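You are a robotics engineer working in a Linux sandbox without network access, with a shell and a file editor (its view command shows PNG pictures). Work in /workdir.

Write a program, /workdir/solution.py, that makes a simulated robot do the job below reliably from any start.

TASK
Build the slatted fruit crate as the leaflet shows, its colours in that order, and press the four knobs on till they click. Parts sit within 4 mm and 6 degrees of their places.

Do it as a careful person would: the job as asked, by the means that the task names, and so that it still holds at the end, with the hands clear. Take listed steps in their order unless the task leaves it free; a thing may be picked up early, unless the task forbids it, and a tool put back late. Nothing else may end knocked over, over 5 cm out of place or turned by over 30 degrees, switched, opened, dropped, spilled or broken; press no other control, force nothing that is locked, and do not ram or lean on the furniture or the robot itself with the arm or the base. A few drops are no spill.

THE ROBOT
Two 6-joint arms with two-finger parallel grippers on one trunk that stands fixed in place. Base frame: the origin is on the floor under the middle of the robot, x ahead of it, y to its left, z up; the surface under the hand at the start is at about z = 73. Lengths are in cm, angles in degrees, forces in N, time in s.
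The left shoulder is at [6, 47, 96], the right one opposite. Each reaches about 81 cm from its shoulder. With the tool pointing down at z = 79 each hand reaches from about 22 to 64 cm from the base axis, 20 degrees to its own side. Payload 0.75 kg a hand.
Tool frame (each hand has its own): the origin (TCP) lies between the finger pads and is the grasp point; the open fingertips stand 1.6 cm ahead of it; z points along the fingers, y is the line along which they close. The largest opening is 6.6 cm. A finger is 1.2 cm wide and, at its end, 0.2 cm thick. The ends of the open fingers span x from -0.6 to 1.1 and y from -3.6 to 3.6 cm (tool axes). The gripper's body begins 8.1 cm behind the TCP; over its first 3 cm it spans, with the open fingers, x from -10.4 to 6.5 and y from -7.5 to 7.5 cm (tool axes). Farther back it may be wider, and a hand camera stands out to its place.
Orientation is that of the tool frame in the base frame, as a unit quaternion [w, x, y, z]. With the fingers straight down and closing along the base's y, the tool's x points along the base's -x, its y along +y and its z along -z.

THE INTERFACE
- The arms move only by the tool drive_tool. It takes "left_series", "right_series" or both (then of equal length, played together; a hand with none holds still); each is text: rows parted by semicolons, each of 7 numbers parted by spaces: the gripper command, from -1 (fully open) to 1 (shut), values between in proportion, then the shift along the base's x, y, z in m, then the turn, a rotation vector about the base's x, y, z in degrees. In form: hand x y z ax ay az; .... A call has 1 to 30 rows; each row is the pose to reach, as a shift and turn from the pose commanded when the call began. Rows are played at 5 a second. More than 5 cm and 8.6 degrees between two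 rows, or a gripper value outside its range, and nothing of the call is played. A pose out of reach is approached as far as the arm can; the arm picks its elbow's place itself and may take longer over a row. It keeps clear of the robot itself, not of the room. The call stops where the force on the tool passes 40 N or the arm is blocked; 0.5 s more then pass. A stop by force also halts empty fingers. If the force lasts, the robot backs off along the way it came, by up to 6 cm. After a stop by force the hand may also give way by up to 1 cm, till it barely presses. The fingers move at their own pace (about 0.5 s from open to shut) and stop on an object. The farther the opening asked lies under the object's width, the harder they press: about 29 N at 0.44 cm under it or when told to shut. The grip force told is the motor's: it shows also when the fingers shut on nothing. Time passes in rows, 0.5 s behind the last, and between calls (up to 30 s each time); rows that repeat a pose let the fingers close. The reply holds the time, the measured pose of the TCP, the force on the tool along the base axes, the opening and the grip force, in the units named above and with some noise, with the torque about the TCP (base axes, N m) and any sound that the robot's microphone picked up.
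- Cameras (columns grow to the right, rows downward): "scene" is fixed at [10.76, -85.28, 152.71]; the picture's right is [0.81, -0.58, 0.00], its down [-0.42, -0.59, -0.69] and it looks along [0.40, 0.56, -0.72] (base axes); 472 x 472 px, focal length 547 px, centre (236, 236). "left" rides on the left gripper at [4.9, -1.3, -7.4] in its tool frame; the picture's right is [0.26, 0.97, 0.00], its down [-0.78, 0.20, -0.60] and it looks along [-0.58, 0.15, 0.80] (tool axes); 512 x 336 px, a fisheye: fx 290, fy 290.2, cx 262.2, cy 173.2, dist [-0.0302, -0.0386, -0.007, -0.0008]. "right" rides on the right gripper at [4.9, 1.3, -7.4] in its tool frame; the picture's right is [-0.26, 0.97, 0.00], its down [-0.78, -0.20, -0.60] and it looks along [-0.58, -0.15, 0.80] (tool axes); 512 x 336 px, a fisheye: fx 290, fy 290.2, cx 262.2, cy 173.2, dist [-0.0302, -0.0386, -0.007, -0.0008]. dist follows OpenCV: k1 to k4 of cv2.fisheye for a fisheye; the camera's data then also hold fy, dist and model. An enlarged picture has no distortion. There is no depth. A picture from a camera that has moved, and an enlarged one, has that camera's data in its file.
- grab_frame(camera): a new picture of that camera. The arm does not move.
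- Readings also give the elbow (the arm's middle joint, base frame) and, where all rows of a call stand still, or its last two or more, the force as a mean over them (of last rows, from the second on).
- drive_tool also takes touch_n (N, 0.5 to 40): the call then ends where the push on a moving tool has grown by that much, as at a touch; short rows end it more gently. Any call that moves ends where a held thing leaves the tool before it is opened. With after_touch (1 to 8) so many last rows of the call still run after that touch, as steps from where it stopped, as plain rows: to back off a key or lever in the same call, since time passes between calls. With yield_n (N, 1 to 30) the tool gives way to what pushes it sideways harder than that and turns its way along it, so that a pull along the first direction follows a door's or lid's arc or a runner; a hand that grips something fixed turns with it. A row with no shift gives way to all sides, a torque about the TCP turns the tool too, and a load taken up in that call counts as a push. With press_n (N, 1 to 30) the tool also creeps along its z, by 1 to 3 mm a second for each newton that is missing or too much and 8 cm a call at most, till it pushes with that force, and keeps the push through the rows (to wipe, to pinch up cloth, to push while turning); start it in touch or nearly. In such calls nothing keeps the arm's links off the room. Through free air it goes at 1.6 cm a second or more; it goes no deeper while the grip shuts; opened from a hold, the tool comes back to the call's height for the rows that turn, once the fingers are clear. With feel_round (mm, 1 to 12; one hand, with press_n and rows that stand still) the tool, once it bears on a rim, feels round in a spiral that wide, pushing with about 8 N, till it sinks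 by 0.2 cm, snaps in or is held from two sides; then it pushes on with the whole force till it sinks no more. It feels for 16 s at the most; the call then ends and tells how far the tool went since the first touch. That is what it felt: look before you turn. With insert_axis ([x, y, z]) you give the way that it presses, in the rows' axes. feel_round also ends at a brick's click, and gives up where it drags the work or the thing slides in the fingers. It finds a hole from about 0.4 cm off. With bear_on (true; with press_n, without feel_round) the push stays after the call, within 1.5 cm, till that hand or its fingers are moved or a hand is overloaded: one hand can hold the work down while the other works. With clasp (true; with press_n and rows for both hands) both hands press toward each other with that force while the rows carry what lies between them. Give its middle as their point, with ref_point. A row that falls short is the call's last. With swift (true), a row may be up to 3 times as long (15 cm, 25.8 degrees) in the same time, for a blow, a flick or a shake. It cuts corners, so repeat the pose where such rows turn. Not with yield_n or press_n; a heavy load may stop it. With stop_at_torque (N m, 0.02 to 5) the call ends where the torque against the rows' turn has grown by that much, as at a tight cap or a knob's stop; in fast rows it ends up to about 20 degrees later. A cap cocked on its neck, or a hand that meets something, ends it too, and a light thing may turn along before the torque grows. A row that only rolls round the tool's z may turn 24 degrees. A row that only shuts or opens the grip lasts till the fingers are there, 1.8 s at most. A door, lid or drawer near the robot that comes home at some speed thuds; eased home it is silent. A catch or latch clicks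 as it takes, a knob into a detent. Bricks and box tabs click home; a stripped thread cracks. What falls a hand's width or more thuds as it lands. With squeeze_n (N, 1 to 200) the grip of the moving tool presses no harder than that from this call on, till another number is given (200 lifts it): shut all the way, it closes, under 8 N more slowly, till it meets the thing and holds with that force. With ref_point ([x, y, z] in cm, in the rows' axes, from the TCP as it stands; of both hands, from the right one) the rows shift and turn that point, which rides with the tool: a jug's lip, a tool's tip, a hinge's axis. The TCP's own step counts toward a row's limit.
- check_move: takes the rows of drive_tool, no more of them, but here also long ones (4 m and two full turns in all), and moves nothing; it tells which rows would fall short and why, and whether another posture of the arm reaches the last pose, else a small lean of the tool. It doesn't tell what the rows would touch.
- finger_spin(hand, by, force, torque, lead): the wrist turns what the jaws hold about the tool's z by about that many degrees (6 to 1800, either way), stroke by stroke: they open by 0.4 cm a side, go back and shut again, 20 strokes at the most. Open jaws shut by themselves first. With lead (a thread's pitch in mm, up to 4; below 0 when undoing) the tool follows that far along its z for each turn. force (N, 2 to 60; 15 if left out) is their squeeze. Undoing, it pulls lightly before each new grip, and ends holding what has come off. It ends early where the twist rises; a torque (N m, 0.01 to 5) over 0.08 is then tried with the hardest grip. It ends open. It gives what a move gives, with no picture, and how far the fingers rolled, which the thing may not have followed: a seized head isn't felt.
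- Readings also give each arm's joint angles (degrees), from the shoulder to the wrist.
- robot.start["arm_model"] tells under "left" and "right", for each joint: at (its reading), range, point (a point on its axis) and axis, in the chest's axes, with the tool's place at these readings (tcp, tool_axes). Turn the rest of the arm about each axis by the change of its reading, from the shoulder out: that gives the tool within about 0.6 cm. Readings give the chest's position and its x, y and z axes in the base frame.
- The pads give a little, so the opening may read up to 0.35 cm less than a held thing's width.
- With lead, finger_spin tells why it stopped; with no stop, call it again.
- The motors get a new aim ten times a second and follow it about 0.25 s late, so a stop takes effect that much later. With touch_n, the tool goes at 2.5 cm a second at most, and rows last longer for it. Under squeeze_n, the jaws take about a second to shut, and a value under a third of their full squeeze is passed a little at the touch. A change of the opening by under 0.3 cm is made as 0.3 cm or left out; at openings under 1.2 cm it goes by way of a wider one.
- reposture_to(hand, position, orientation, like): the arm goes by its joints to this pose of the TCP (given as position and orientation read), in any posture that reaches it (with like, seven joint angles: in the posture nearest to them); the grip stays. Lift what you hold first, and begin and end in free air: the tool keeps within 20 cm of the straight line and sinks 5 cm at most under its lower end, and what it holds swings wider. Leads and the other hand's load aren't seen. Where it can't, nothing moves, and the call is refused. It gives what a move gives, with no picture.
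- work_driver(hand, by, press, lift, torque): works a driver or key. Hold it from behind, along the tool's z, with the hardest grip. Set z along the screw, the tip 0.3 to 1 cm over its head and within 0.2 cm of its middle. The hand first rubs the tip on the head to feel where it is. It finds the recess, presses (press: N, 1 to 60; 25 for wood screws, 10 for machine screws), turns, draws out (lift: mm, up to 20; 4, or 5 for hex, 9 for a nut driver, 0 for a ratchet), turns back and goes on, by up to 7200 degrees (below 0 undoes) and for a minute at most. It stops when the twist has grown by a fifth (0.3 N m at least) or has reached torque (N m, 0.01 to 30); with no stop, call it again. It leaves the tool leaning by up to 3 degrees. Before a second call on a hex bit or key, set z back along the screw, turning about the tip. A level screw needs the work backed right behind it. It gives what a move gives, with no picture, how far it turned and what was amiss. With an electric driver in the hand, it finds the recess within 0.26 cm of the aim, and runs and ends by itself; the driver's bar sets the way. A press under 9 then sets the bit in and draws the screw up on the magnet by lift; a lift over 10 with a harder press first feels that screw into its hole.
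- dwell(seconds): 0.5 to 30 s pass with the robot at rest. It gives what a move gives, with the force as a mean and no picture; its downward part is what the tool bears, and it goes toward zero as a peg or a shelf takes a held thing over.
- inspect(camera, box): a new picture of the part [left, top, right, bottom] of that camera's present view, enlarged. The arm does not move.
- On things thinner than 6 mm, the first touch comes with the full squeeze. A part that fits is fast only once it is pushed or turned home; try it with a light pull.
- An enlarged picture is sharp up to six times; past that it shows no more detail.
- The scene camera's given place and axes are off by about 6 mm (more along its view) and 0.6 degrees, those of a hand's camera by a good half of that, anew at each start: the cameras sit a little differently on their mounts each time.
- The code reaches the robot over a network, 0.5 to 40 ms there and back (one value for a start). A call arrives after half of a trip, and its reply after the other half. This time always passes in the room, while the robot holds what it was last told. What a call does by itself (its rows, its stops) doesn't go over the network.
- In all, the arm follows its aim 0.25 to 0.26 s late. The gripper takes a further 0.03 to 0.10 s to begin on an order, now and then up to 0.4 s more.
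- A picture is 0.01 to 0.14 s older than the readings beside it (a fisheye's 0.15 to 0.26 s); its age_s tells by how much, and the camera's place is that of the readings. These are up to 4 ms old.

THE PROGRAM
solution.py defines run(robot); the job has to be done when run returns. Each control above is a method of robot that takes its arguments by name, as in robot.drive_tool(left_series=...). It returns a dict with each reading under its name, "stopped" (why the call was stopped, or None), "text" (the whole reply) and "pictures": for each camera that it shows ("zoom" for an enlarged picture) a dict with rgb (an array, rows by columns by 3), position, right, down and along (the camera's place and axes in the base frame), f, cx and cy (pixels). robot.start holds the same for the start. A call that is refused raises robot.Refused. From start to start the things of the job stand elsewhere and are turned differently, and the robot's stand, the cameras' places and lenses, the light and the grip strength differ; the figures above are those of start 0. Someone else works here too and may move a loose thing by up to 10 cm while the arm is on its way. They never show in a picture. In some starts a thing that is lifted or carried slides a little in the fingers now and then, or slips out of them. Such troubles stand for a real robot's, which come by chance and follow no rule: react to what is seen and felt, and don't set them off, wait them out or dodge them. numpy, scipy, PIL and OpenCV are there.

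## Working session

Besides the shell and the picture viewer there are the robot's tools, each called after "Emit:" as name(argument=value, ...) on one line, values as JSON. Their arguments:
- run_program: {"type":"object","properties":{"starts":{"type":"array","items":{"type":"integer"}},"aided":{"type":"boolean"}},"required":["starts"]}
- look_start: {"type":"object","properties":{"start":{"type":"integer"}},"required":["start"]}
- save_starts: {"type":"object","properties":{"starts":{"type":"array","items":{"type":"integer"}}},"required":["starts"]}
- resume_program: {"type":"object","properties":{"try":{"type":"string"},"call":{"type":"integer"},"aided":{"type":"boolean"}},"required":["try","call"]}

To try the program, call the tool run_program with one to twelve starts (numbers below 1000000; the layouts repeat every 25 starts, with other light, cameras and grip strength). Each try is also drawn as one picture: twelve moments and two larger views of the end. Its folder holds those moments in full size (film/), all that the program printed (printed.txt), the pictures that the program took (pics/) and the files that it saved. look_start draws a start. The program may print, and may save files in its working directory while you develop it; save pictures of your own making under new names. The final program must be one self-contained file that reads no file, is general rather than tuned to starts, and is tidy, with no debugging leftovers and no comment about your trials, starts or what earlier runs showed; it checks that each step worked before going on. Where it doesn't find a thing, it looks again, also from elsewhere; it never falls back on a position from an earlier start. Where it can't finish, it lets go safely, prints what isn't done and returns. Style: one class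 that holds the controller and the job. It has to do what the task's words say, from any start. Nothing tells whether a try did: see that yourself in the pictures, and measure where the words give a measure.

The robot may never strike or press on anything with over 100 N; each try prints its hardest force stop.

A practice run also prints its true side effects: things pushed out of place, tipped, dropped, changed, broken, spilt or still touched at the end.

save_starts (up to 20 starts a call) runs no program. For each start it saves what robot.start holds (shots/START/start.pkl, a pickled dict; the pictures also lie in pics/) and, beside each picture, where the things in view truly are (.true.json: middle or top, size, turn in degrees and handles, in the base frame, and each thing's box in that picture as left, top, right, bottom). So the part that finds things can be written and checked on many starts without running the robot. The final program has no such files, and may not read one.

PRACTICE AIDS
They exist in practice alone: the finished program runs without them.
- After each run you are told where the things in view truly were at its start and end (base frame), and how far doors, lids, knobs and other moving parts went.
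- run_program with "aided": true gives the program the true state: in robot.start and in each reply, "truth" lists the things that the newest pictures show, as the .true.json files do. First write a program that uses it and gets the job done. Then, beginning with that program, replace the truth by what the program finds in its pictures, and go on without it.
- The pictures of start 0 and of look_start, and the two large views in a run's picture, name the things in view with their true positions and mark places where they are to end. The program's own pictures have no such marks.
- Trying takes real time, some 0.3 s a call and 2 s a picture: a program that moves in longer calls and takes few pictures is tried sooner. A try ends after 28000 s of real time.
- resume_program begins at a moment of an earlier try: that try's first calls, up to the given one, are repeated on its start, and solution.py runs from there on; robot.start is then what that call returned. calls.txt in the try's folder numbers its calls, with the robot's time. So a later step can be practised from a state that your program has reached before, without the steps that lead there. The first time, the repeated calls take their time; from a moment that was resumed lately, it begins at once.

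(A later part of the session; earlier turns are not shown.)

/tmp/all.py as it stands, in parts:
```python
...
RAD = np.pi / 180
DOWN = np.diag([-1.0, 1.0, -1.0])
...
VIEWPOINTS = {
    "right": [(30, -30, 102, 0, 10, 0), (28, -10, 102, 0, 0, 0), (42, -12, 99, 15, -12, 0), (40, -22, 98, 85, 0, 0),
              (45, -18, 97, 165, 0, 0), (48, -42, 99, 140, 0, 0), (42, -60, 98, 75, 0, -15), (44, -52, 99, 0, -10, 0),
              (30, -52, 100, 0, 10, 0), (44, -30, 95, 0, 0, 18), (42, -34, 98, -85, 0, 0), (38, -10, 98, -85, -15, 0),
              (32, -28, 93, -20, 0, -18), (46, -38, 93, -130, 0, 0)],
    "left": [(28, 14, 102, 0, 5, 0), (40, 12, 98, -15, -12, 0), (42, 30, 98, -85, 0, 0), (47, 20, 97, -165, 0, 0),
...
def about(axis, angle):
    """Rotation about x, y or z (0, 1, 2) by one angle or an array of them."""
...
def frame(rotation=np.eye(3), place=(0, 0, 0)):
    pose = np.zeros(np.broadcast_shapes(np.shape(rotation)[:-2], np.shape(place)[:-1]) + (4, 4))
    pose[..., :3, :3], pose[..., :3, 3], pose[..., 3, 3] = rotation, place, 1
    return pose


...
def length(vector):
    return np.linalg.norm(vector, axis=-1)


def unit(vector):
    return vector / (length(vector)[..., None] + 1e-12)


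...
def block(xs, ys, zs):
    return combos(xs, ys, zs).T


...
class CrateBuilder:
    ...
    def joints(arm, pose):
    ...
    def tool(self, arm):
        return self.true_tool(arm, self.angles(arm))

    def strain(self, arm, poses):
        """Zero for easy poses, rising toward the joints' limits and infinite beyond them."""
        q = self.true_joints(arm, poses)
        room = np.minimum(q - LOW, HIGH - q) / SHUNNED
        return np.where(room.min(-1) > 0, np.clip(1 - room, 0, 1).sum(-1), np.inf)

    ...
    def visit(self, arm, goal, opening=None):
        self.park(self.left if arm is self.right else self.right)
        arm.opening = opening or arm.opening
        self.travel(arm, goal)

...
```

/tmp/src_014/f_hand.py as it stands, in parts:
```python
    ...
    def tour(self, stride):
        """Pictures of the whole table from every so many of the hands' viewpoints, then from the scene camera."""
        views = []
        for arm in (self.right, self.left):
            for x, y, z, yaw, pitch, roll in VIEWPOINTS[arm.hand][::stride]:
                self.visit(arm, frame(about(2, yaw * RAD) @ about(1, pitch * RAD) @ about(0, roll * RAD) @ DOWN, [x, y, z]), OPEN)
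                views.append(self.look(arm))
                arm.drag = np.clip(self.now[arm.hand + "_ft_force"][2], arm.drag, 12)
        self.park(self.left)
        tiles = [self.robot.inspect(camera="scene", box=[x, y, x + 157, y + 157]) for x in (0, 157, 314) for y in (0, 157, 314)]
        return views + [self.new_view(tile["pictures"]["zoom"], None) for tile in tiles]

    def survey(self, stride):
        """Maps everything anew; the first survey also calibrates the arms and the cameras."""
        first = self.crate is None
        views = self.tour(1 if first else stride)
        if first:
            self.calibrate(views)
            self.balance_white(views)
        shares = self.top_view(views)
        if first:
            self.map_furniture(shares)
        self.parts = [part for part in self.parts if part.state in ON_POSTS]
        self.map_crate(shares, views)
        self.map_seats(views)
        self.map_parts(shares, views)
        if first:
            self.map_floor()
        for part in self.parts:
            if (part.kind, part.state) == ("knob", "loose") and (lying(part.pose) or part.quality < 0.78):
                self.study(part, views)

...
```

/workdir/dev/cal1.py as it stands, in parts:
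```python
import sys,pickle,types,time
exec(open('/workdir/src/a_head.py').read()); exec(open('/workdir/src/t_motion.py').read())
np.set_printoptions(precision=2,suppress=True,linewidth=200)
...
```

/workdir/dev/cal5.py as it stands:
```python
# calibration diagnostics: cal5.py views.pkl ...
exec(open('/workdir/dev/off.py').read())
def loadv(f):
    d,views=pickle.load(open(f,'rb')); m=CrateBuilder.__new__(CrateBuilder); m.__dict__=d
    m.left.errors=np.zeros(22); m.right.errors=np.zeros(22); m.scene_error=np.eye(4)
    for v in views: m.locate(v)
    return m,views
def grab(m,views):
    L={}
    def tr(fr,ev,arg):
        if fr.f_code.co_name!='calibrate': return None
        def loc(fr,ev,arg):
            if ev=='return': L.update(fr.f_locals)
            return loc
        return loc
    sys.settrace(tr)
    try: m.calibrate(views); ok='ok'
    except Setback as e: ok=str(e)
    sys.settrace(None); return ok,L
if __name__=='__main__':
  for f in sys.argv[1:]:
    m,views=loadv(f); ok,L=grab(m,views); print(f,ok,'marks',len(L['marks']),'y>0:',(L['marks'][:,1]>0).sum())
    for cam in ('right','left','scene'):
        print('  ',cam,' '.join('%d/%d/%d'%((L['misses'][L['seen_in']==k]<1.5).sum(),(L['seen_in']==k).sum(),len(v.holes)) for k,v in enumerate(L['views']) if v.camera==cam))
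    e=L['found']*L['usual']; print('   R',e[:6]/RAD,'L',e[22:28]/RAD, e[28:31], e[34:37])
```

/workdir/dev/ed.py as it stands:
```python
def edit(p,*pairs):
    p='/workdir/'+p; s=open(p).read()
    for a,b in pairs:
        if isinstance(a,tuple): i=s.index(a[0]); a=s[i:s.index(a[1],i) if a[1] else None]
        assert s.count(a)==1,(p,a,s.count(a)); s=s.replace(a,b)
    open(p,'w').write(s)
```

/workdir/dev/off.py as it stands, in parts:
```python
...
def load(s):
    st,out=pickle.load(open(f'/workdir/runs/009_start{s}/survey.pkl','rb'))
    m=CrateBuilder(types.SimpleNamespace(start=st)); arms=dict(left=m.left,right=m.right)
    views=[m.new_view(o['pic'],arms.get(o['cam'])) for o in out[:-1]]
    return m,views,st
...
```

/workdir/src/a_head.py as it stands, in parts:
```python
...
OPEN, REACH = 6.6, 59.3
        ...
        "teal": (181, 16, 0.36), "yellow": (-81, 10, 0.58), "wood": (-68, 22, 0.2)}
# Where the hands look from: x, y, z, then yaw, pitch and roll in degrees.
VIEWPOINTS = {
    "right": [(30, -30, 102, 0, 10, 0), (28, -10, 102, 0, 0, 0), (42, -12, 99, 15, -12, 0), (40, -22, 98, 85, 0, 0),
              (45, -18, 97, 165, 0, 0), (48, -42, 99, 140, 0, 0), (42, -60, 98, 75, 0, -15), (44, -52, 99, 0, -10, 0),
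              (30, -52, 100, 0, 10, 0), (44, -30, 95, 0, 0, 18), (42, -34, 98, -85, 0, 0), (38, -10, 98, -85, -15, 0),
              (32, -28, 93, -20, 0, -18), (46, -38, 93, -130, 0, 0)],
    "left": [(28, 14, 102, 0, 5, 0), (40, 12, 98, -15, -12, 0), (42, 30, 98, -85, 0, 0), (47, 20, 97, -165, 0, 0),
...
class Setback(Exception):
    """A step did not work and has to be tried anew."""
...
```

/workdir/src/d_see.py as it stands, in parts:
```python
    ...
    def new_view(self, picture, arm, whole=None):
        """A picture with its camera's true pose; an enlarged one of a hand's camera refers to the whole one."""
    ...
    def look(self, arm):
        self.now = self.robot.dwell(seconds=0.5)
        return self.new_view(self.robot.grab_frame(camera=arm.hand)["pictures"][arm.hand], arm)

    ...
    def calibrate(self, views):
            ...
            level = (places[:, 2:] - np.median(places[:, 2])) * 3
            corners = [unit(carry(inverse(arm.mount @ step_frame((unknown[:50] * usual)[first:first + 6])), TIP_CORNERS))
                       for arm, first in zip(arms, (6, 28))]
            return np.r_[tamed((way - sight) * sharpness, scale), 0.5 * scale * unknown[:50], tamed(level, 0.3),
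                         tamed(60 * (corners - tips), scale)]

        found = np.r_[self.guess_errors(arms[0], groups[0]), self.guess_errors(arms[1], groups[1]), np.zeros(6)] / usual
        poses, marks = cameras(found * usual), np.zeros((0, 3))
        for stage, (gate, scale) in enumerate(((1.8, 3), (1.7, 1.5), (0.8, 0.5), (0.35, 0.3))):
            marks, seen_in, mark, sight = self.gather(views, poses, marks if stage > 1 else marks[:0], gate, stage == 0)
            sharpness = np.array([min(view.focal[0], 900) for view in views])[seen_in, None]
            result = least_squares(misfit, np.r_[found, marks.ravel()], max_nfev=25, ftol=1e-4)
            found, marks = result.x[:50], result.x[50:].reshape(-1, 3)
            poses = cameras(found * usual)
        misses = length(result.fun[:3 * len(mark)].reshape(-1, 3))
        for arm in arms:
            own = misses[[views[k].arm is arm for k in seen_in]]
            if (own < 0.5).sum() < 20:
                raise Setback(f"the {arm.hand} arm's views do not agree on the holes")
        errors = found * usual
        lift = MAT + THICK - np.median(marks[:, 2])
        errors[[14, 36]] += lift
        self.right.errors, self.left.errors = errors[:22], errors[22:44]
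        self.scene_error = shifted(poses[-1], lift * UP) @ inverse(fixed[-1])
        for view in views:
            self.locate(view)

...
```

```bash
cd /workdir; ls shots/2 shots/2/pics; sed -i "s#    try: truth=.*#    truth=(lambda j: j if isinstance(j,list) else next(v for v in j.values() if isinstance(v,list)))(__import__('json').load(open(glob.glob(f'/workdir/shots/{s}/pics/*scene*.true.json')[0])))#; /except Exception: truth=None/d" dev/cal6.py; head -c 400 shots/2/pics/*scene*.true.json; export OMP_NUM_THREADS=1; timeout 500 python dev/cal6.py 0 > /tmp/p1.txt 2>&1 & timeout 500 python dev/cal6.py 1 > /tmp/p2.txt 2>&1; wait; cat /tmp/p1.txt /tmp/p2.txt | cut -c1-200 | head -40
```

```text
shots/2:
pics
start.pkl

shots/2/pics:
000_left.json
000_left.png
000_left.true.json
000_right.json
000_right.png
000_right.true.json
000_scene.json
000_scene.png
000_scene.true.json
{"time_s": 0.0, "things": [{"name": "crate floor", "centre": [46.7, -15.0, 80.5], "size": [21.8, 15.8, 13.2], "yaw": -90.0, "tilt": 0, "foot_top_z": [73.9, 87.1], "box": [213, 161, 304, 259]}, {"name": "short slat", "centre": [33.3, -31.8, 74.6], "size": [15.8, 2.2, 1.4], "yaw": 0.0, "tilt": 0, "foot_top_z": [73.9, 75.3], "box": [207, 263, 273, 296]}, {"name": "short slat", "centre": [33.3, -37.4,uns/013_start2/views86.pkl ok link 9 scene 22  r n107 [ 0.23 -0.06] sd 0.10 l n66 [0.28 0.04] sd 0.07 base 0.2 0.2 t4
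uns/013_start8/views86.pkl ok link 9 scene 22  r n141 [0.16 0.02] sd 0.08 l n67 [0.1  0.06] sd 0.09 base 0.3 0.3 t4
uns/014_start2/views86.pkl ok link 9 scene 22  r n108 [ 0.14 -0.04] sd 0.09 l n67 [0.23 0.01] sd 0.06 base 0.3 0.2 t5
uns/014_start8/views86.pkl ok link 8 scene 22  r n137 [0.17 0.01] sd 0.07 l n63 [0.07 0.05] sd 0.09 base 0.3 0.2 t5
ns/014_start9/views167.pkl ok link 8 scene 11  r n83 [-0.05 -0.44] sd 0.17 l n63 [ 0.17 -0.47] sd 0.14 base 0.5 0.2 t4
ns/014_start9/views329.pkl ok link 8 scene 13  r n87 [-0.04 -0.51] sd 0.21 l n62 [ 0.25 -0.45] sd 0.16 base 0.4 0.3 t4
2                          ok link 10 scene 25  r n98 [0.17 0.02] sd 0.11 l n51 [0.12 0.12] sd 0.07 base 0.2 0.4 t6
5                          ok link 11 scene 29  r n120 [ 0.09 -0.57] sd 0.22 l n54 [ 0.22 -0.36] sd 0.16 base 0.7 0.7 t6
8                          ok link 9 scene 24  r n133 [ 0.39 -0.2 ] sd 0.19 l n65 [0.21 0.03] sd 0.16 base 0.4 0.5 t6
11                         ok link 9 scene 22  r n104 [ 0.35 -0.11] sd 0.27 l n57 [ 0.41 -0.03] sd 0.11 base 0.1 0.4 t6
uns/013_start3/views86.pkl ok link 4 scene 16  r n86 [-0.3 -0.1] sd 0.10 l n58 [-0.2 -0.1] sd 0.13 base 0.5 0.4 t6
uns/013_start9/views86.pkl ok link 7 scene 13  r n86 [-0.01 -0.48] sd 0.18 l n62 [ 0.28 -0.38] sd 0.15 base 0.4 0.4 t4
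uns/014_start3/views86.pkl ok link 8 scene 16  r n79 [-0.19 -0.1 ] sd 0.11 l n53 [-0.14 -0.03] sd 0.12 base 0.5 0.4 t5
uns/014_start9/views86.pkl ok link 7 scene 12  r n89 [-0.02 -0.49] sd 0.13 l n64 [ 0.18 -0.45] sd 0.14 base 0.4 0.3 t4
ns/014_start9/views248.pkl ok link 8 scene 11  r n87 [-0.04 -0.48] sd 0.14 l n63 [ 0.21 -0.47] sd 0.15 base 0.4 0.3 t5
0                          ok link 8 scene 21  r n137 [-0.03  0.43] sd 0.27 l n52 [-0.32  0.74] sd 0.14 base 0.2 0.3 t6
3                          ok link 9 scene 21  r n82 [-0.12 -0.03] sd 0.13 l n52 [-0.06  0.04] sd 0.12 base 0.5 0.4 t6
6                          ok link 7 scene 26  r n113 [ 0.11 -0.11] sd 0.13 l n71 [-0.03  0.02] sd 0.10 base 0.4 0.5 t5
9                          ok link 2 scene 11  r n77 [0.16 0.11] sd 0.43 l n60 [ 0.25 -1.11] sd 0.47 base 0.5 0.6 t5
```

```bash
cd /workdir; cat > /tmp/v.py <<'EOF'
__name__='x'; exec(open('/workdir/dev/cal5.py').read())
import json
m,views=loadv('runs/014_start9/views86.pkl'); arm=m.right
C=[np.array(json.load(open(f'shots/{s}/pics/000_scene.json'))['position']) for s in range(12)]; print(np.array(C).round().tolist())
def hidden(tool):
    q=m.joints(arm,tool); el=arm.shoulder+arm.links[0]*(about(2,q[0])@about(1,q[1]+arm.crook))[:,2]; wr=tool[:3,3]-arm.links[2]*tool[:3,2]
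    P=np.vstack([np.linspace(arm.shoulder,el,10),np.linspace(el,wr,12),np.linspace(wr,tool[:3,3],8)]); R=np.r_[[3.5]*22,[4,5,6,7,7,6,4,3]]
    G=block(np.arange(28,68,2),np.arange(-55,28,2),[75]); out=[]
    for c in C:
        d=length(np.cross(unit(G-c)[:,None],P-c)); out.append((d<R).any(1))
    return np.array(out),G
park,G=hidden(frame(about(2,20*RAD)@DOWN,[26,-42,108])); print('park',park.mean(1))
for v in VIEWPOINTS['right']+[(25,-70,100,0,0,0),(30,-65,95,-30,0,0),(22,-60,98,0,10,0),(40,-70,92,0,0,0),(22,-20,96,0,10,0),(22,-30,96,0,10,0)]:
    x,y,z,yaw,p,r=v; t=frame(about(2,yaw*RAD)@about(1,p*RAD)@about(0,r*RAD)@DOWN,[x,y,z]); h,_=hidden(t)
    print(v,'%.2f both %.2f max %.2f strain %.1f'%(h.mean(),(h&park).mean(),(h&park).mean(1).max(),m.strain(arm,t)))
print(m.strain(arm,frame(about(2,85*RAD)@about(1,15*RAD)@DOWN,[38,-9,98])))
EOF
OMP_NUM_THREADS=1 timeout 100 python /tmp/v.py 2>&1 | tail -30
```

```text
[[11.0, -85.0, 153.0], [10.0, -125.0, 157.0], [3.0, -90.0, 140.0], [10.0, -91.0, 144.0], [13.0, -85.0, 138.0], [46.0, 51.0, 158.0], [-32.0, 56.0, 180.0], [24.0, -99.0, 141.0], [19.0, -60.0, 162.0], [13.0, -78.0, 161.0], [-2.0, -114.0, 173.0], [19.0, -95.0, 157.0]]
park [0.37 0.1  0.17 0.24 0.22 0.   0.   0.06 0.19 0.41 0.28 0.23]
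(30, -30, 102, 0, 10, 0) 0.15 both 0.13 max 0.30 strain 0.0
(28, -10, 102, 0, 0, 0) 0.03 both 0.01 max 0.03 strain 0.0
(42, -12, 99, 15, -12, 0) 0.07 both 0.02 max 0.11 strain 0.0
(40, -22, 98, 85, 0, 0) 0.13 both 0.06 max 0.22 strain 0.0
(45, -18, 97, 165, 0, 0) 0.12 both 0.05 max 0.20 strain 0.0
(48, -42, 99, 140, 0, 0) 0.15 both 0.06 max 0.24 strain 0.0
(42, -60, 98, 75, 0, -15) 0.30 both 0.07 max 0.19 strain 0.0
(44, -52, 99, 0, -10, 0) 0.22 both 0.07 max 0.27 strain 0.0
(30, -52, 100, 0, 10, 0) 0.33 both 0.09 max 0.25 strain 0.0
(44, -30, 95, 0, 0, 18) 0.19 both 0.07 max 0.22 strain 0.0
(42, -34, 98, -85, 0, 0) 0.18 both 0.06 max 0.21 strain 0.0
(38, -10, 98, -85, -15, 0) 0.07 both 0.02 max 0.11 strain 0.1
(32, -28, 93, -20, 0, -18) 0.20 both 0.15 max 0.31 strain 0.0
(46, -38, 93, -130, 0, 0) 0.20 both 0.07 max 0.24 strain 0.0
(25, -70, 100, 0, 0, 0) 0.32 both 0.06 max 0.18 strain 0.0
(30, -65, 95, -30, 0, 0) 0.34 both 0.06 max 0.19 strain 0.0
(22, -60, 98, 0, 10, 0) 0.29 both 0.07 max 0.20 strain 0.0
(40, -70, 92, 0, 0, 0) 0.33 both 0.08 max 0.22 strain 0.0
(22, -20, 96, 0, 10, 0) 0.08 both 0.04 max 0.11 strain 0.0
(22, -30, 96, 0, 10, 0) 0.13 both 0.09 max 0.18 strain 0.0
0.4682852110081175
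```

```bash
cd /workdir; cat > /tmp/e.py <<'EOF'
exec(open('/workdir/dev/ed.py').read())
edit('src/a_head.py',
('[(30, -30, 102, 0, 10, 0), (28, -10, 102, 0, 0, 0),','[(28, -10, 102, 0, 0, 0), (30, -30, 102, 0, 10, 0),'),
('(46, -38, 93, -130, 0, 0)],','(46, -38, 93, -130, 0, 0), (39, -9, 98, 80, 10, 0)],'),
('# Where the hands look from: x, y, z, then yaw, pitch and roll in degrees.','''# Where the hands look from: x, y, z, then yaw, pitch and roll in degrees. From its first viewpoint an arm hides
# little from a scene camera on its own side.'''))
edit('src/f_hand.py',
(('        """Pictures of the whole table from every','    def survey(self'),
'''        """Pictures of the whole table from every so many of the hands' viewpoints, and from the scene camera."""
        views, side = [], self.robot.start["pictures"]["scene"]["position"][1]
        for arm in (self.left, self.right):
            for number, (x, y, z, *angles) in enumerate(VIEWPOINTS[arm.hand][::stride]):
                yaw, pitch, roll = np.array(angles) * RAD
                self.visit(arm, frame(about(2, yaw) @ about(1, pitch) @ about(0, roll) @ DOWN, [x, y, z]), OPEN)
                views.append(self.look(arm))
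                arm.drag = np.clip(self.now[arm.hand + "_ft_force"][2], arm.drag, 12)
                if number == 0 and (side > 0) == (arm is self.left):
                    views += [self.scene_tile(left, top) for left in (0, 157, 314) for top in (0, 157, 314)]
        return views

    def scene_tile(self, left, top):
        reply = self.robot.inspect(camera="scene", box=[left, top, left + 157, top + 157])
        return self.new_view(reply["pictures"]["zoom"], None)

'''))
edit('src/d_see.py',
('((1.8, 3), (1.7, 1.5), (0.8, 0.5), (0.35, 0.3))','((1.8, 3), (2.0, 2), (1.5, 1), (0.7, 0.5), (0.35, 0.3))'),
('marks if stage > 1 else','marks if stage > 2 else'),
(('        misses = length(result.fun','        errors = found * usual'),
'''        misses = length(result.fun[:3 * len(mark)].reshape(-1, 3))
        good = [mark[(misses < 0.5) & [views[k].arm is arm for k in seen_in]] for arm in (*arms, None)]
        if min(len(good[0]), len(good[1])) < 20 or len(set(good[1]) & {*good[0], *good[2]}) < 3:
            raise Setback("the arms' views do not agree on the holes")
'''))
EOF
python /tmp/e.py; export OMP_NUM_THREADS=1; timeout 500 python dev/cal6.py 0 > /tmp/p1.txt 2>&1 & timeout 500 python dev/cal6.py 1 > /tmp/p2.txt 2>&1; wait; cat /tmp/p1.txt /tmp/p2.txt | cut -c1-200 | head -40; grep -v "lead z" runs/014_start8/log.txt | grep -A14 "pull \[" | cut -c1-190 | head -60
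```

```text
uns/013_start2/views86.pkl ok link 10 scene 23  r n108 [ 0.24 -0.06] sd 0.10 l n67 [0.28 0.04] sd 0.07 base 0.2 0.2 t5
uns/013_start8/views86.pkl ok link 9 scene 22  r n141 [0.16 0.02] sd 0.08 l n67 [0.1  0.06] sd 0.09 base 0.3 0.3 t7
uns/014_start2/views86.pkl ok link 10 scene 23  r n109 [ 0.15 -0.04] sd 0.09 l n68 [0.23 0.01] sd 0.06 base 0.3 0.2 t6
uns/014_start8/views86.pkl ok link 8 scene 22  r n137 [0.16 0.01] sd 0.07 l n63 [0.07 0.05] sd 0.09 base 0.3 0.2 t6
ns/014_start9/views167.pkl ok link 8 scene 11  r n83 [-0.04 -0.44] sd 0.17 l n63 [ 0.17 -0.47] sd 0.14 base 0.5 0.2 t6
ns/014_start9/views329.pkl ok link 8 scene 13  r n87 [-0.05 -0.51] sd 0.21 l n62 [ 0.25 -0.45] sd 0.16 base 0.4 0.3 t7
2                          ok link 10 scene 25  r n98 [0.17 0.02] sd 0.11 l n51 [0.12 0.12] sd 0.07 base 0.2 0.4 t7
5                          ok link 9 scene 29  r n119 [ 0.13 -0.6 ] sd 0.23 l n54 [ 0.27 -0.32] sd 0.15 base 0.7 0.7 t7
8                          ok link 9 scene 24  r n133 [ 0.39 -0.2 ] sd 0.19 l n65 [0.21 0.03] sd 0.16 base 0.4 0.5 t6
11                         ok link 9 scene 22  r n104 [ 0.35 -0.11] sd 0.27 l n57 [ 0.41 -0.03] sd 0.11 base 0.1 0.4 t8
uns/013_start3/views86.pkl ok link 7 scene 16  r n86 [-0.31 -0.11] sd 0.10 l n58 [-0.22 -0.1 ] sd 0.13 base 0.5 0.4 t5
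uns/013_start9/views86.pkl ok link 7 scene 13  r n86 [-0.01 -0.48] sd 0.18 l n62 [ 0.28 -0.38] sd 0.15 base 0.4 0.4 t6
uns/014_start3/views86.pkl ok link 7 scene 16  r n79 [-0.19 -0.1 ] sd 0.11 l n55 [-0.13 -0.03] sd 0.12 base 0.5 0.4 t5
uns/014_start9/views86.pkl ok link 7 scene 12  r n89 [-0.02 -0.49] sd 0.13 l n64 [ 0.18 -0.45] sd 0.14 base 0.4 0.3 t6
ns/014_start9/views248.pkl ok link 8 scene 11  r n87 [-0.04 -0.48] sd 0.14 l n63 [ 0.21 -0.47] sd 0.15 base 0.4 0.3 t6
0                          ok link 8 scene 21  r n137 [-0.03  0.43] sd 0.27 l n52 [-0.32  0.74] sd 0.14 base 0.2 0.3 t7
3                          ok link 7 scene 21  r n79 [-0.13 -0.07] sd 0.14 l n52 [-0.02  0.06] sd 0.12 base 0.5 0.4 t6
6                          ok link 7 scene 26  r n113 [ 0.12 -0.13] sd 0.14 l n71 [-0.04  0.03] sd 0.12 base 0.4 0.5 t7
9                          ok link 5 scene 17  r n80 [ 0.03 -0.56] sd 0.21 l n59 [ 0.26 -0.41] sd 0.15 base 0.3 0.4 t6
[224 t246] pull [60.31 -5.88] [ 42.  -15.5] 8 88 [-11.16  -6.8    2.38] [ 0.64 -0.   -0.77]
   fit#18 crate loose q 0.81 n 230 d [-0.03 -0.04  0.01 -0.01 -0.04  0.12]
   sink -> -0.00
   grip 0 2.18 10.2
   !reply {'stopped in row 24 (right hand)': 'the held thing left the tool; the commanded pose is now the measured one'}
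[237] SETBACK the right arm stopped in row 24 (right hand): the held thing left the tool; the commanded pose is now the measured one play<lead<pull<place_crate<work<build<main<run<<module><_
[237 t270] recover
   grip 3.6 3.56 0.0
[286 t329] survey 18 mat [52.67 -7.  ] crate [ 59.75 -20.65] minq 0.82 built 0
[286 t329] pick right knob red [ 56.36 -31.76  75.1 ] roll 0 z [ 0.25  0.43 -0.87] off -0.1 cost 3.4
   fit#19 knob loose q 0.86 n 28 d [-0.2  -0.12  0.2  -0.05  0.06 -0.34]
   sink -> -0.12
   grip 0 2.13 33.3
   fit#20 knob held q 0.86 n 27 d [-0.08  0.02 -0.08  0.    0.01 -0.  ]
[301 t356] put [ 47.42 -63.41  75.19] [-0.   -0.5  -0.87]
--
[311 t368] pull [ 59.75 -20.65] [ 43.5 -21.5] 2 82 [-11.16  -6.8    2.07] [ 0.64 -0.   -0.77]
   fit#22 crate loose q 0.85 n 210 d [-0.04 -0.05 -0.   -0.02  0.04 -0.  ]
   sink -> 0.10
   grip 0 2.18 9.3
   !reply {'stopped in row 17 (right hand)': 'the held thing left the tool; the commanded pose is now the measured one'}
[324] SETBACK the right arm stopped in row 17 (right hand): the held thing left the tool; the commanded pose is now the measured one play<lead<pull<place_crate<work<build<main<run<<module><_
[324 t392] recover
   grip 3.6 3.51 0.0
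   fit#23 knob loose q 0.85 n 48 d [-0.03 -0.08  0.2  -0.34 -0.01  0.04]
   fit#24 knob loose q 0.80 n 26 d [-0.05  0.01  0.03 -0.    0.   -0.  ]
   fit#25 knob loose q 0.85 n 24 d [ 0.03  0.    0.   -0.   -0.    0.  ]
   fit#26 knob loose q 0.92 n 48 d [-0.03 -0.09  0.2  -0.22  0.25 -0.03]
   fit#27 knob loose q 0.85 n 24 d [ 0.01 -0.01  0.03 -0.    0.   -0.  ]
   fit#28 knob loose q 0.85 n 24 d [ 0.    0.01  0.01  0.   -0.    0.  ]
[416 t520] study [ 55.45 -37.83  75.2 ] [0. 0. 1.] 0.92
--
[416 t520] pull [ 58.54 -28.22] [ 46.5 -24.5] 8 8 [1.95 6.8  2.67] [ 0.34  0.   -0.94]
   fit#29 crate loose q 0.89 n 213 d [-0.04  0.01  0.01 -0.05  0.01  0.12]
   sink -> 0.04
   grip 0 2.18 9.8
   grip 4.2 4.19 0.1
   fit#30 crate loose q 0.88 n 249 d [ 0.17 -0.08 -0.01 -0.03  0.01 -0.18]
[438 t541] pick right short wood [ 49.11 -50.09  73.72] roll 0 z [ 0.  0. -1.] off -3.5 cost 1.0
   fit#31 short loose q 0.95 n 96 d [-0.07  0.03  0.01 -0.61 -0.05  0.04]
   sink -> -0.12
   grip 0 2.08 33.1
   fit#32 short held q 0.96 n 81 d [ 0.15 -0.02  0.13 -0.17 -0.72 -0.75]
[451 t554] thread [-9.8   0.    2.75]
   fit#33 short held q 0.87 n 82 d [ 0.   -0.01 -0.03 -0.4  -0.22 -0.5 ]
   fit#34 crate loose q 0.82 n 232 d [-0.01  0.04  0.01  0.02 -0.02 -0.05]
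   sink -> 2.22
```

```bash
cd /workdir; grep -B26 "\[95\] SETBACK" runs/014_start3/log.txt | grep -v "fit#.*knob" | tail -14 | cut -c1-170; echo; grep -A12 "survey" runs/014_start3/log.txt | grep "pick\|sink\|grip" | head -8 | cut -c1-150; echo; grep -B36 "\[1387\] SETBACK" runs/014_start9/log.txt | cut -c1-170 | grep -v "lead z"; grep -A60 "\[1387\] SETBACK" runs/014_start9/log.txt | grep "pick\|survey" | cut -c1-150
```

```text
     lead z 99.00 err [ 0.27 -0.02 -0.39] [ 0.28  2.28 -0.39] F [-8.3  8.3 -3.8]
     lead z 94.00 err [0.09 0.03 0.05] [ 0.95  2.85 -0.72] F [-2.5 -1.   2.5]
     lead z 108.00 err [ 0.18 -0.15  0.83] [0.13 1.37 0.42] F [ 6.1 -2.2  3.2]
[86 t98] survey 18 mat [ 46.   -15.67] crate [ 50.45 -15.84] minq 0.62 built 0
[86 t98] pick right short wood [ 36.32 -25.1   74.59] roll 0 z [ 0.  0. -1.] off 2.6 cost 3.8
     lead z 81.25 err [ 0.01 -0.12 -0.15] [-1.53  0.74  0.12] F [0.8 1.5 3.9]
   fit#0 short loose q 0.79 n 85 d [ 0.01 -0.01  0.05  0.55  0.09  0.07]
     lead z 79.00 err [0.16 0.06 0.08] [-0.38 -0.22 -0.02] F [0.9 0.9 5.7]
     lead z 77.60 err [ 0.03  0.   -0.14] [0.19 0.09 0.06] F [0.5 1.4 4.5]
     lead z 76.70 err [0.03 0.04 0.06] [ 0.27  0.01 -0.02] F [ 1.4 -0.4  8.9]
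     lead z 76.46 err [-0.01  0.08  0.09] [ 0.44  0.03 -0.02] F [-3.  -1.5 11. ]
   sink -> 0.75
   grip 0 0.0 25.4
[95] SETBACK the fingers missed the wood short part pick<move<place_crate<work<build<main<run<<module><_run_code<_run_modu

[86 t98] pick right short wood [ 36.32 -25.1   74.59] roll 0 z [ 0.  0. -1.] off 2.6 cost 3.8
   sink -> 0.75
   grip 0 0.0 25.4
[95] SETBACK the fingers missed the wood short part pick<move<place_crate<work<build<main<run<<module><_run_code<_run_modu
   grip 3.6 3.6 0.2
[144 t191] pick right short wood [ 39.81 -20.47  74.58] roll -0 z [ 0.04 -0.4  -0.91] off 6.4 cost 5.0
   sink -> 0.16
   grip 0 2.11 33.3

   fit#209 short loose q 0.73 n 67 d [ 0.12 -0.09  0.01 -1.42 -0.1  -0.05]
   sink -> 0.31
   grip 0 1.3 33.2
   fit#210 short held q 0.71 n 33 d [-0.14  0.17  0.01  0.7  -0.22  0.56]
   fit#211 short held q 0.71 n 34 d [ 0.29  0.3  -0.02  0.12  0.08  1.71]
   fit#212 short held q 0.69 n 34 d [-0.53  0.02  0.05  1.23 -0.57 -0.66]
   fit#213 short held q 0.71 n 33 d [-0.39  0.14  0.02  1.26  0.02 -4.35]
   fit#214 short held q 0.73 n 31 d [ 0.07  0.32 -0.01  0.62  0.33 -3.22]
   fit#215 short held q 0.38 n 35 d [ 0.    0.2  -0.02  0.58  0.31 -3.32]
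   fit#216 short held q 0.69 n 33 d [ 0.1   0.24  0.01  0.22 -0.51  5.46]
   fit#217 short held q 0.71 n 33 d [ 0.49  0.33 -0.03 -0.36 -0.22  6.62]
   fit#218 short held q 0.68 n 34 d [-0.22  0.15  0.05  0.76 -0.84  4.22]
   fit#219 short held q 0.36 n 34 d [ 0.    0.3  -0.03  0.9   0.86 -8.09]
   fit#220 short held q 0.74 n 32 d [-0.23  0.36  0.01  1.35  0.76 -8.42]
   fit#221 short held q 0.36 n 35 d [ 0.    0.19 -0.06  0.76  0.92 -7.91]
   fit#222 short held q 0.68 n 35 d [ 0.38  0.38  0.   -0.27 -0.89 11.23]
   fit#223 short held q 0.38 n 30 d [-0.    0.02  0.    0.06 -1.28  9.71]
   fit#224 short held q 0.66 n 36 d [ 0.11  0.37  0.05  0.25 -1.19  9.94]
[1377 t1620] put [ 57.87 -66.64  75.67] [ 0.37 -0.63 -0.69]
   sink -> 0.23
   grip 2.7 2.69 0.0
   fit#225 short loose q 0.44 n 22 d [ 0.    0.67  0.05 -1.61  0.02  0.77]
[1387] SETBACK the wood short part is not where it should be confirm<move<complete<work<build<main<run<<module><_run_code<_run_modu
[1452 t1721] survey 18 mat [ 47.33 -14.67] crate [ 38.09 -21.96] minq 0.58 built 8
[1452 t1721] pick right short wood [ 57.64 -67.29  73.78] roll -0 z [ 0.  0. -1.] off -3.5 cost 0.4
```

```bash
cd /workdir; for k in "2 716" "2 781" "9 1082"; do set -- $k; grep -B22 "\[$2\] SETBACK" runs/014_start$1/log.txt | grep -A30 "pick " | cut -c1-150 | grep -v "lead z.*F \[.*\]xx" | tail -14 | grep -v "reply"; grep -A90 "\[$2\] SETBACK" runs/014_start$1/log.txt | grep -m1 "pick" | cut -c1-150; echo; done; for s in 2 8; do grep -B18 "engaged False" runs/014_start$s/log.txt | grep "miss\|fit\|engaged" | tail -12 | cut -c1-130; done
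```

```text
   fit#128 long loose q 0.85 n 117 d [ 0.02 -0.14 -0.03 -1.84 -0.28  0.02]
     lead z 79.03 err [ 0.12 -0.11 -0.03] [ 0.01 -0.2  -0.4 ] F [3.1 5.4 1.9]
     lead z 77.63 err [-0.12  0.05  0.08] [0.24 0.17 0.13] F [-4.4 -8.   3.1]
     lead z 76.73 err [-0.01  0.08  0.19] [ 0.17 -0.24  0.18] F [-4.3 -5.5  4.2]
     lead z 76.23 err [ 0.1  -0.16 -0.09] [ 0.01  0.29 -0.34] F [ -6.8 -10.9   3.1]
     lead z 75.93 err [-0.01  0.12  0.16] [ 0.26 -0.29 -0.14] F [-1.8 -3.2  3.8]
     lead z 75.83 err [-0.04  0.09  0.24] [ 0.   -0.07  0.12] F [-10.1 -14.5   4.9]
   sink -> 0.24
   grip 0 2.08 33.2
     lead z 80.02 err [ 0.05 -0.52 -1.71] [-1.79  0.61  0.09] F [-1.4 -2.  -7.1]
   fit#129 long held q 0.91 n 85 d [ 0.05 -0.07  0.33 -0.01 -1.18 -0.57]
[715 t712] thread [ 0.   -6.8   9.75]
[716] SETBACK the right arm stopped in row 4 (right hand): the held thing left the tool; the commanded pose is now the measured one play<lead<travel<v
[767 t772] pick right long pink [34.36  9.94 74.59] roll 0 z [-0.    0.17 -0.98] off -6.7 cost 0.7

     lead z 81.40 err [-0.26 -0.68 -1.27] [-1.03  0.84  0.09] F [-10.4 -14.5   2.4]
   fit#130 long loose q 0.84 n 122 d [ 0.01  0.04 -0.   -0.83 -0.25  0.1 ]
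     lead z 79.07 err [0.06 0.   0.06] [-0.14  0.05  0.1 ] F [-1.8 -4.7  4.1]
     lead z 77.67 err [0.09 0.22 0.19] [ 0.28 -0.34 -0.  ] F [2.8 2.6 2.9]
     lead z 76.77 err [ 0.01 -0.07  0.03] [-0.04 -0.17  0.02] F [0.5 1.2 4.5]
     lead z 76.27 err [ 0.03 -0.14 -0.07] [ 0.03  0.27 -0.35] F [-4.9 -7.8  4. ]
     lead z 75.97 err [ 0.02 -0.05  0.03] [-0.04 -0.2   0.34] F [-3.8 -7.4  9.8]
   sink -> 0.13
   grip 0 2.1 32.8
     lead z 79.99 err [-0.27 -0.44 -1.29] [-1.4   1.03 -0.11] F [ 0.5 -0.2 -6. ]
   fit#131 long held q 0.91 n 83 d [ 0.03 -0.03  0.17  0.18 -0.87 -0.39]
[780 t798] thread [ 0.   -6.8   9.75]
[781] SETBACK the right arm stopped in row 5 (right hand): the held thing left the tool; the commanded pose is now the measured one play<lead<travel<v
[866 t896] pick right long pink [34.34  8.27 74.58] roll 0 z [ 0.  0. -1.] off -6.5 cost 0.7

[1070 t1293] pick right long blue [40.09  3.12 74.61] roll -1 z [ 0.  0. -1.] off -6.5 cost 0.8
     lead z 108.00 err [ 0.13 -0.7   1.89] [ 1.4  -1.36 -1.2 ] F [ 7. -3.  6.]
     lead z 81.25 err [-0.31 -0.62 -0.95] [-1.04  1.01 -0.08] F [ -7.3 -11.5   3.4]
   fit#145 long loose q 0.47 n 122 d [ 1.21  0.2  -0.06 -1.93 -0.13  0.12]
     lead z 78.86 err [-0.06 -0.07  0.2 ] [ 0.09 -0.21  0.24] F [ -9.7 -14.    4.1]
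     lead z 77.46 err [-0.04  0.06 -0.06] [-0.14 -0.26  0.21] F [-10.9 -14.4   2.9]
     lead z 76.56 err [ 0.34 -0.02  0.27] [ 0.62 -0.08 -0.57] F [2.1 2.9 4.4]
     lead z 76.06 err [-0.06  0.04 -0.1 ] [ 0.12 -0.18  0.19] F [2.1 2.5 3.5]
     lead z 75.76 err [-0.18 -0.11 -0.16] [-0.64  0.22  0.  ] F [-11.1 -16.5   4. ]
     lead z 75.66 err [-0.03  0.03 -0.05] [0.01 0.32 0.18] F [-4.3 -4.8 -1.3]
   sink -> -0.05
   grip 0 2.08 32.9
[1082] SETBACK the right arm stopped in row 3 (right hand): the held thing left the tool; the commanded pose is now the measured one play<lead<lift<pi
[1082] SETBACK the right arm stopped in row 3 (right hand): the held thing left the tool; the commanded pose is now the measured one play<lead<lift<pi

   fit#182 handle held q 0.52 n 33 d [ 0.41 -0.11  0.14  0.46 -7.03  0.52]
   fit#183 handle held q 0.22 n 34 d [-0.01 -0.01  0.3  -0.71 -4.99 -0.47]
   fit#184 handle held q 0.36 n 49 d [ 0.21 -0.17  0.16  0.01 -5.96 -0.12]
   fit#185 handle held q 0.65 n 32 d [-0.31 -0.1  -0.94 -0.04 10.51  0.78]
   fit#186 handle held q 0.27 n 35 d [ 0.05 -0.08 -0.69 -0.73  9.47  1.02]
   fit#187 handle held q 0.39 n 31 d [-0.38 -0.14 -1.21 -0.1  11.19  0.32]
   fit#188 handle held q 0.59 n 37 d [  0.66  -0.13   0.65   0.36 -13.56   0.32]
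   fit#189 handle held q 0.37 n 33 d [  0.53   0.01   0.64   0.5  -12.01  -0.02]
   fit#190 handle held q 0.48 n 39 d [  0.1   -0.07   0.77   1.22 -11.37  -0.36]
   fit#191 crate loose q 0.85 n 96 d [ 0.    0.02  0.03  0.02 -0.09  0.06]
   miss [ 0.52 -0.17  1.26  0.52 -0.13  1.55]
   engaged False
   fit#227 knob held q 0.90 n 24 d [-0.09  0.    0.04  0.01  0.    0.  ]
   fit#228 crate loose q 0.89 n 216 d [-0.13 -0.04 -0.02 -0.01  0.42 -0.11]
   miss [ 0.07 -0.03  1.84  0.07 -0.03  1.84]
   fit#229 knob held q 0.83 n 24 d [-0.17 -0.14  0.18 -0.   -0.01  0.  ]
   fit#230 crate loose q 0.91 n 204 d [-0.01  0.01 -0.01 -0.04  0.07  0.02]
   miss [-0.25  0.36  1.12 -0.25  0.36  1.12]
   engaged False
```

```bash
cd /workdir; cat dev/fv.py | head -30; OMP_NUM_THREADS=1 timeout 100 python dev/fv.py 014_start9 145 225 | cut -c1-150; grep -A90 "\[1082\] SETBACK" runs/014_start9/log.txt | grep "pick" | cut -c1-150;  grep -B90 "\[1082\] SETBACK" runs/014_start9/log.txt | grep "pick\|put\|survey\|fit" | tail -5| cut -c1-150
```

```text
# fv.py run fit[:view] ... : overlays of logged fits (green model outline, red found edges); r = refit with the present code
exec(open('/workdir/dev/off.py').read())
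def loadfits(run): return pickle.load(open(glob.glob(f'/workdir/runs/{run}*/fits.pkl')[0],'rb'))
def world(f):
    m=CrateBuilder.__new__(CrateBuilder); m.balance=f['balance']; T=f['things']
    m.crate=next((t for t in T if t.kind=='crate'),None); m.parts=[t for t in T if t.kind!='crate']
    return m,(T[f['me']] if f['me'] is not None else Record(kind=f['kind'],colour=f['colour'],state='loose'))
def overlay(m,p,pose,v,z):
    im=cv2.resize(v.rgb,None,fx=z,fy=z,interpolation=cv2.INTER_CUBIC); P=lambda a: np.int32((pixels(v,a)+.5)*z-.5)
    mem=[(p,np.eye(4))]+[(o,o.seat) for o in m.parts if p is m.crate and o.state=='built']
    for o,seat in mem:
        e=m.edge_shifts(o,pose@seat,v,0.2,m.solids(o,pose[:3,3]),.03)
        if e is None: continue
        for a,b,s,ol in zip(P(e.place),P(e.place+e.across*e.shift[:,None]),e.strength,e.outline):
            cv2.circle(im,tuple(a),2,(0,255,0) if ol else (0,255,255),1)
            if s>.3: cv2.circle(im,tuple(b),1,(255,0,0),-1)
    return im
if __name__=='__main__':
    ims=[]; F=None
    for a in sys.argv[1:]:
        if '_' in a: F=loadfits(a); continue
        i,_,k=a.rstrip('r').partition(':'); f=F[int(i)]; m,p=world(f); pose=f['out'][0]
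        for v in f['views']:
            if v.arm: v.masks=np.array([planes_of(finger(side,v.opening,.8)) for side in (-1,1)])@inverse(v.tool)
        if a.endswith('r'): r=m.fit(p,f['views'],f['pose'],f["doubt"],f["reaches"]); pose=r[0]; print(a,r[1:],step_of(inverse(f['pose'])@pose)/[1,1,1,RAD,RAD,RAD])
        v=f['views'][int(k or 0)]; im=overlay(m,p,pose,v,1.5 if v.dist is not None else 504/v.rgb.shape[0]); cv2.putText(im,a,(5,20),0,.7,(255,255,0),2)
        ims.append(np.pad(im,((0,504-im.shape[0]),(0,768-im.shape[1]),(0,0))))
    ims+=[0*ims[0]]*(len(ims)%2)
    cv2.imwrite('/tmp/m.png',np.vstack([np.hstack(ims[i:i+2]) for i in range(0,len(ims),2)])[...,::-1])
[1082] SETBACK the right arm stopped in row 3 (right hand): the held thing left the tool; the commanded pose is now the measured one play<lead<lift<pi
[1145 t1399] pick right long blue [40.13  3.76 74.77] roll -3 z [ 0.  0. -1.] off -6.5 cost 0.9
[1061 t1284] put [40.97  8.41 76.19] [-0.09 -0.37 -0.92]
   fit#144 long loose q 0.91 n 92 d [-0.83 -0.32  0.01 -0.76  0.25  0.53]
[1070 t1293] pick right long blue [40.09  3.12 74.61] roll -1 z [ 0.  0. -1.] off -6.5 cost 0.8
   fit#145 long loose q 0.47 n 122 d [ 1.21  0.2  -0.06 -1.93 -0.13  0.12]
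[1082] SETBACK the right arm stopped in row 3 (right hand): the held thing left the tool; the commanded pose is now the measured one play<lead<lift<pi
```

View /tmp/m.png

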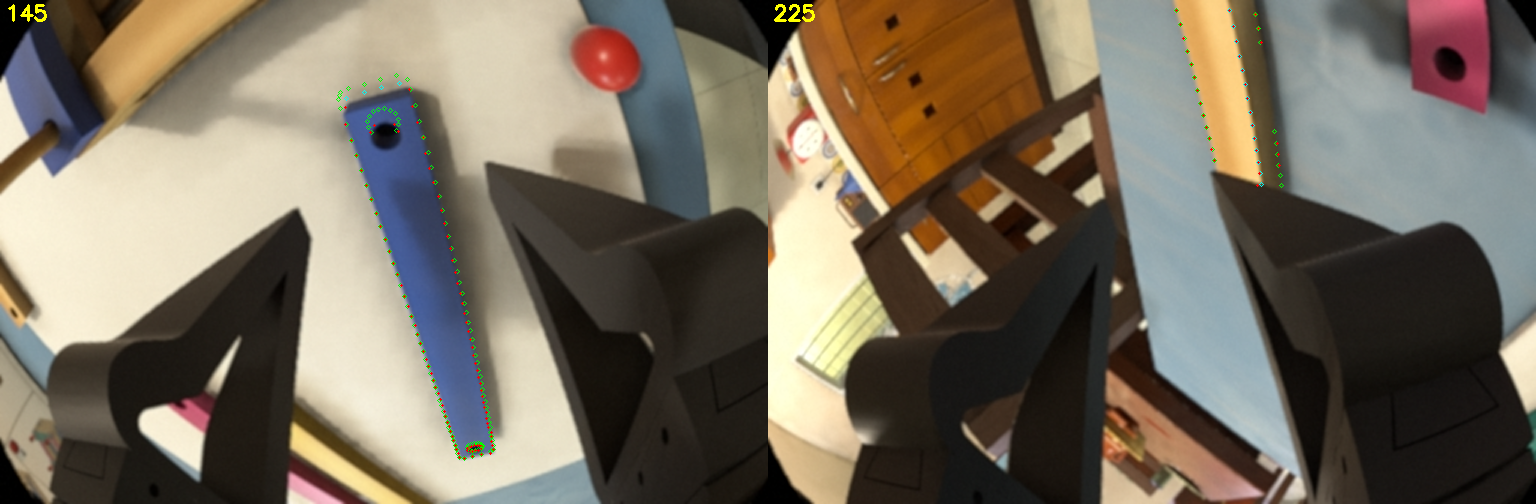

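```bash
cd /workdir; grep -n "handle\|engaged\|seat " runs/014_start2/log.txt | sed -n '/pick right handle/,$p' | awk '!/q 0\.[0-4]/' | cut -c1-130 | head -48; OMP_NUM_THREADS=1 timeout 100 python dev/fv.py 014_start2 176 185 | cut -c1-150
```

```text
1068:[976 t1011] pick right handle teal [ 51.62 -43.04  74.61] roll 0 z [ 0.  0. -1.] off -3.5 cost 0.4
1070:   fit#155 handle loose q 0.77 n 67 d [ 0.18 -0.11 -0.32 -1.76 -0.05 -0.13]
1079:   fit#156 handle held q 0.61 n 43 d [-0.36 -0.08  0.08  0.33 -1.99  0.7 ]
1080:   fit#157 handle held q 0.51 n 41 d [ 0.63 -0.09  0.08  0.3  -1.82  0.63]
1082:   fit#159 handle held q 0.73 n 39 d [-0.41 -0.08 -0.25  0.12  3.39  0.79]
1086:   fit#160 handle held q 0.70 n 38 d [-0.   -0.    0.18 -0.22  1.97  0.09]
1087:   fit#161 handle held q 0.68 n 41 d [ 0.97 -0.02  0.04  0.73  2.47  0.07]
1088:   fit#162 handle held q 0.72 n 37 d [-1.   -0.01  0.21 -0.48  1.79  0.08]
1089:   fit#163 handle held q 0.72 n 37 d [-0.06 -0.01 -0.16 -0.45  7.68  0.13]
1090:   fit#164 handle held q 0.68 n 42 d [ 0.91 -0.02 -0.33  0.83  8.07  0.11]
1092:   fit#166 handle held q 0.68 n 41 d [ 0.01 -0.02  0.42  0.7  -3.09  0.02]
1093:   fit#167 handle held q 0.70 n 40 d [ 1.01 -0.02  0.42  0.69 -3.11  0.04]
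1094:   fit#168 handle held q 0.75 n 37 d [-0.97 -0.    0.58 -0.46 -4.08  0.04]
1095:   fit#169 handle held q 0.71 n 36 d [-0.18 -0.02 -0.59 -0.5  14.48  0.18]
1096:   fit#170 handle held q 0.72 n 37 d [ 0.81 -0.01 -0.59 -0.49 14.46  0.18]
1098:   fit#172 handle held q 0.69 n 41 d [-0.01 -0.03  0.82  0.59 -9.12 -0.2 ]
1122:   fit#176 handle held q 0.59 n 35 d [ 0.23 -0.11 -0.26  0.36 -1.62  0.62]
1124:   fit#178 handle held q 0.67 n 34 d [-0.43 -0.12 -0.31  0.55 -1.02  0.45]
1125:   fit#179 handle held q 0.57 n 34 d [ 0.06 -0.11 -0.62  0.29  4.06  0.68]
1128:   fit#182 handle held q 0.52 n 33 d [ 0.41 -0.11  0.14  0.46 -7.03  0.52]
1131:   fit#185 handle held q 0.65 n 32 d [-0.31 -0.1  -0.94 -0.04 10.51  0.78]
1134:   fit#188 handle held q 0.59 n 37 d [  0.66  -0.13   0.65   0.36 -13.56   0.32]
1139:   engaged False
1142:   fit#192 handle held q 0.76 n 42 d [-0.58 -0.04  0.16  0.42  1.95 -0.31]
1161:   fit#194 handle held q 0.59 n 38 d [ 0.01 -0.11 -0.12  0.27 -1.81  0.35]
1163:   fit#196 handle held q 0.63 n 38 d [-0.46 -0.12 -0.16  0.49 -1.3   0.18]
1164:   fit#197 handle held q 0.79 n 35 d [-0.02 -0.11 -0.44 -0.2   3.54  0.34]
1167:   engaged True
1175:   fit#200 handle loose q 0.78 n 52 d [ 0.04 -0.01 -0.18 -1.24  1.46 -0.1 ]
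1177:   seat [-0.01 -0.35]
1178:[1026 t1054] settle handle teal 
1180:[1026 t1054] pick right handle teal [ 55.49 -51.69  74.61] roll 0 z [ 0.  0. -1.] off 3.5 cost 0.4
1182:   fit#201 handle loose q 0.76 n 62 d [-0.11 -0.01 -0.23  0.65  0.01  0.2 ]
1192:   fit#202 handle held q 0.86 n 39 d [ 0.28  0.11  0.14  0.95  2.52 -0.31]
1196:   fit#203 handle held q 0.76 n 48 d [ 0.01  0.12 -0.01  0.76  0.12 -0.37]
1218:   fit#205 handle held q 0.78 n 42 d [-0.09  0.12 -0.31  1.02  0.77 -0.28]
1221:   engaged True
1229:   fit#208 handle loose q 0.74 n 63 d [-0.    0.11 -0.1   0.37  1.35  0.02]
1231:   seat [ 0.07 -0.25]
1232:[1062 t1086] settle handle teal 
1272:   engaged True
1279:   seat [0.41 0.41]
1286:   seat [0.39 0.39]
1302:   seat [0.31 0.31]
1338:   engaged True
1345:   seat [0.56 0.56]
1352:   seat [0.54 0.54]
1369:   seat [0.49 0.49]
```

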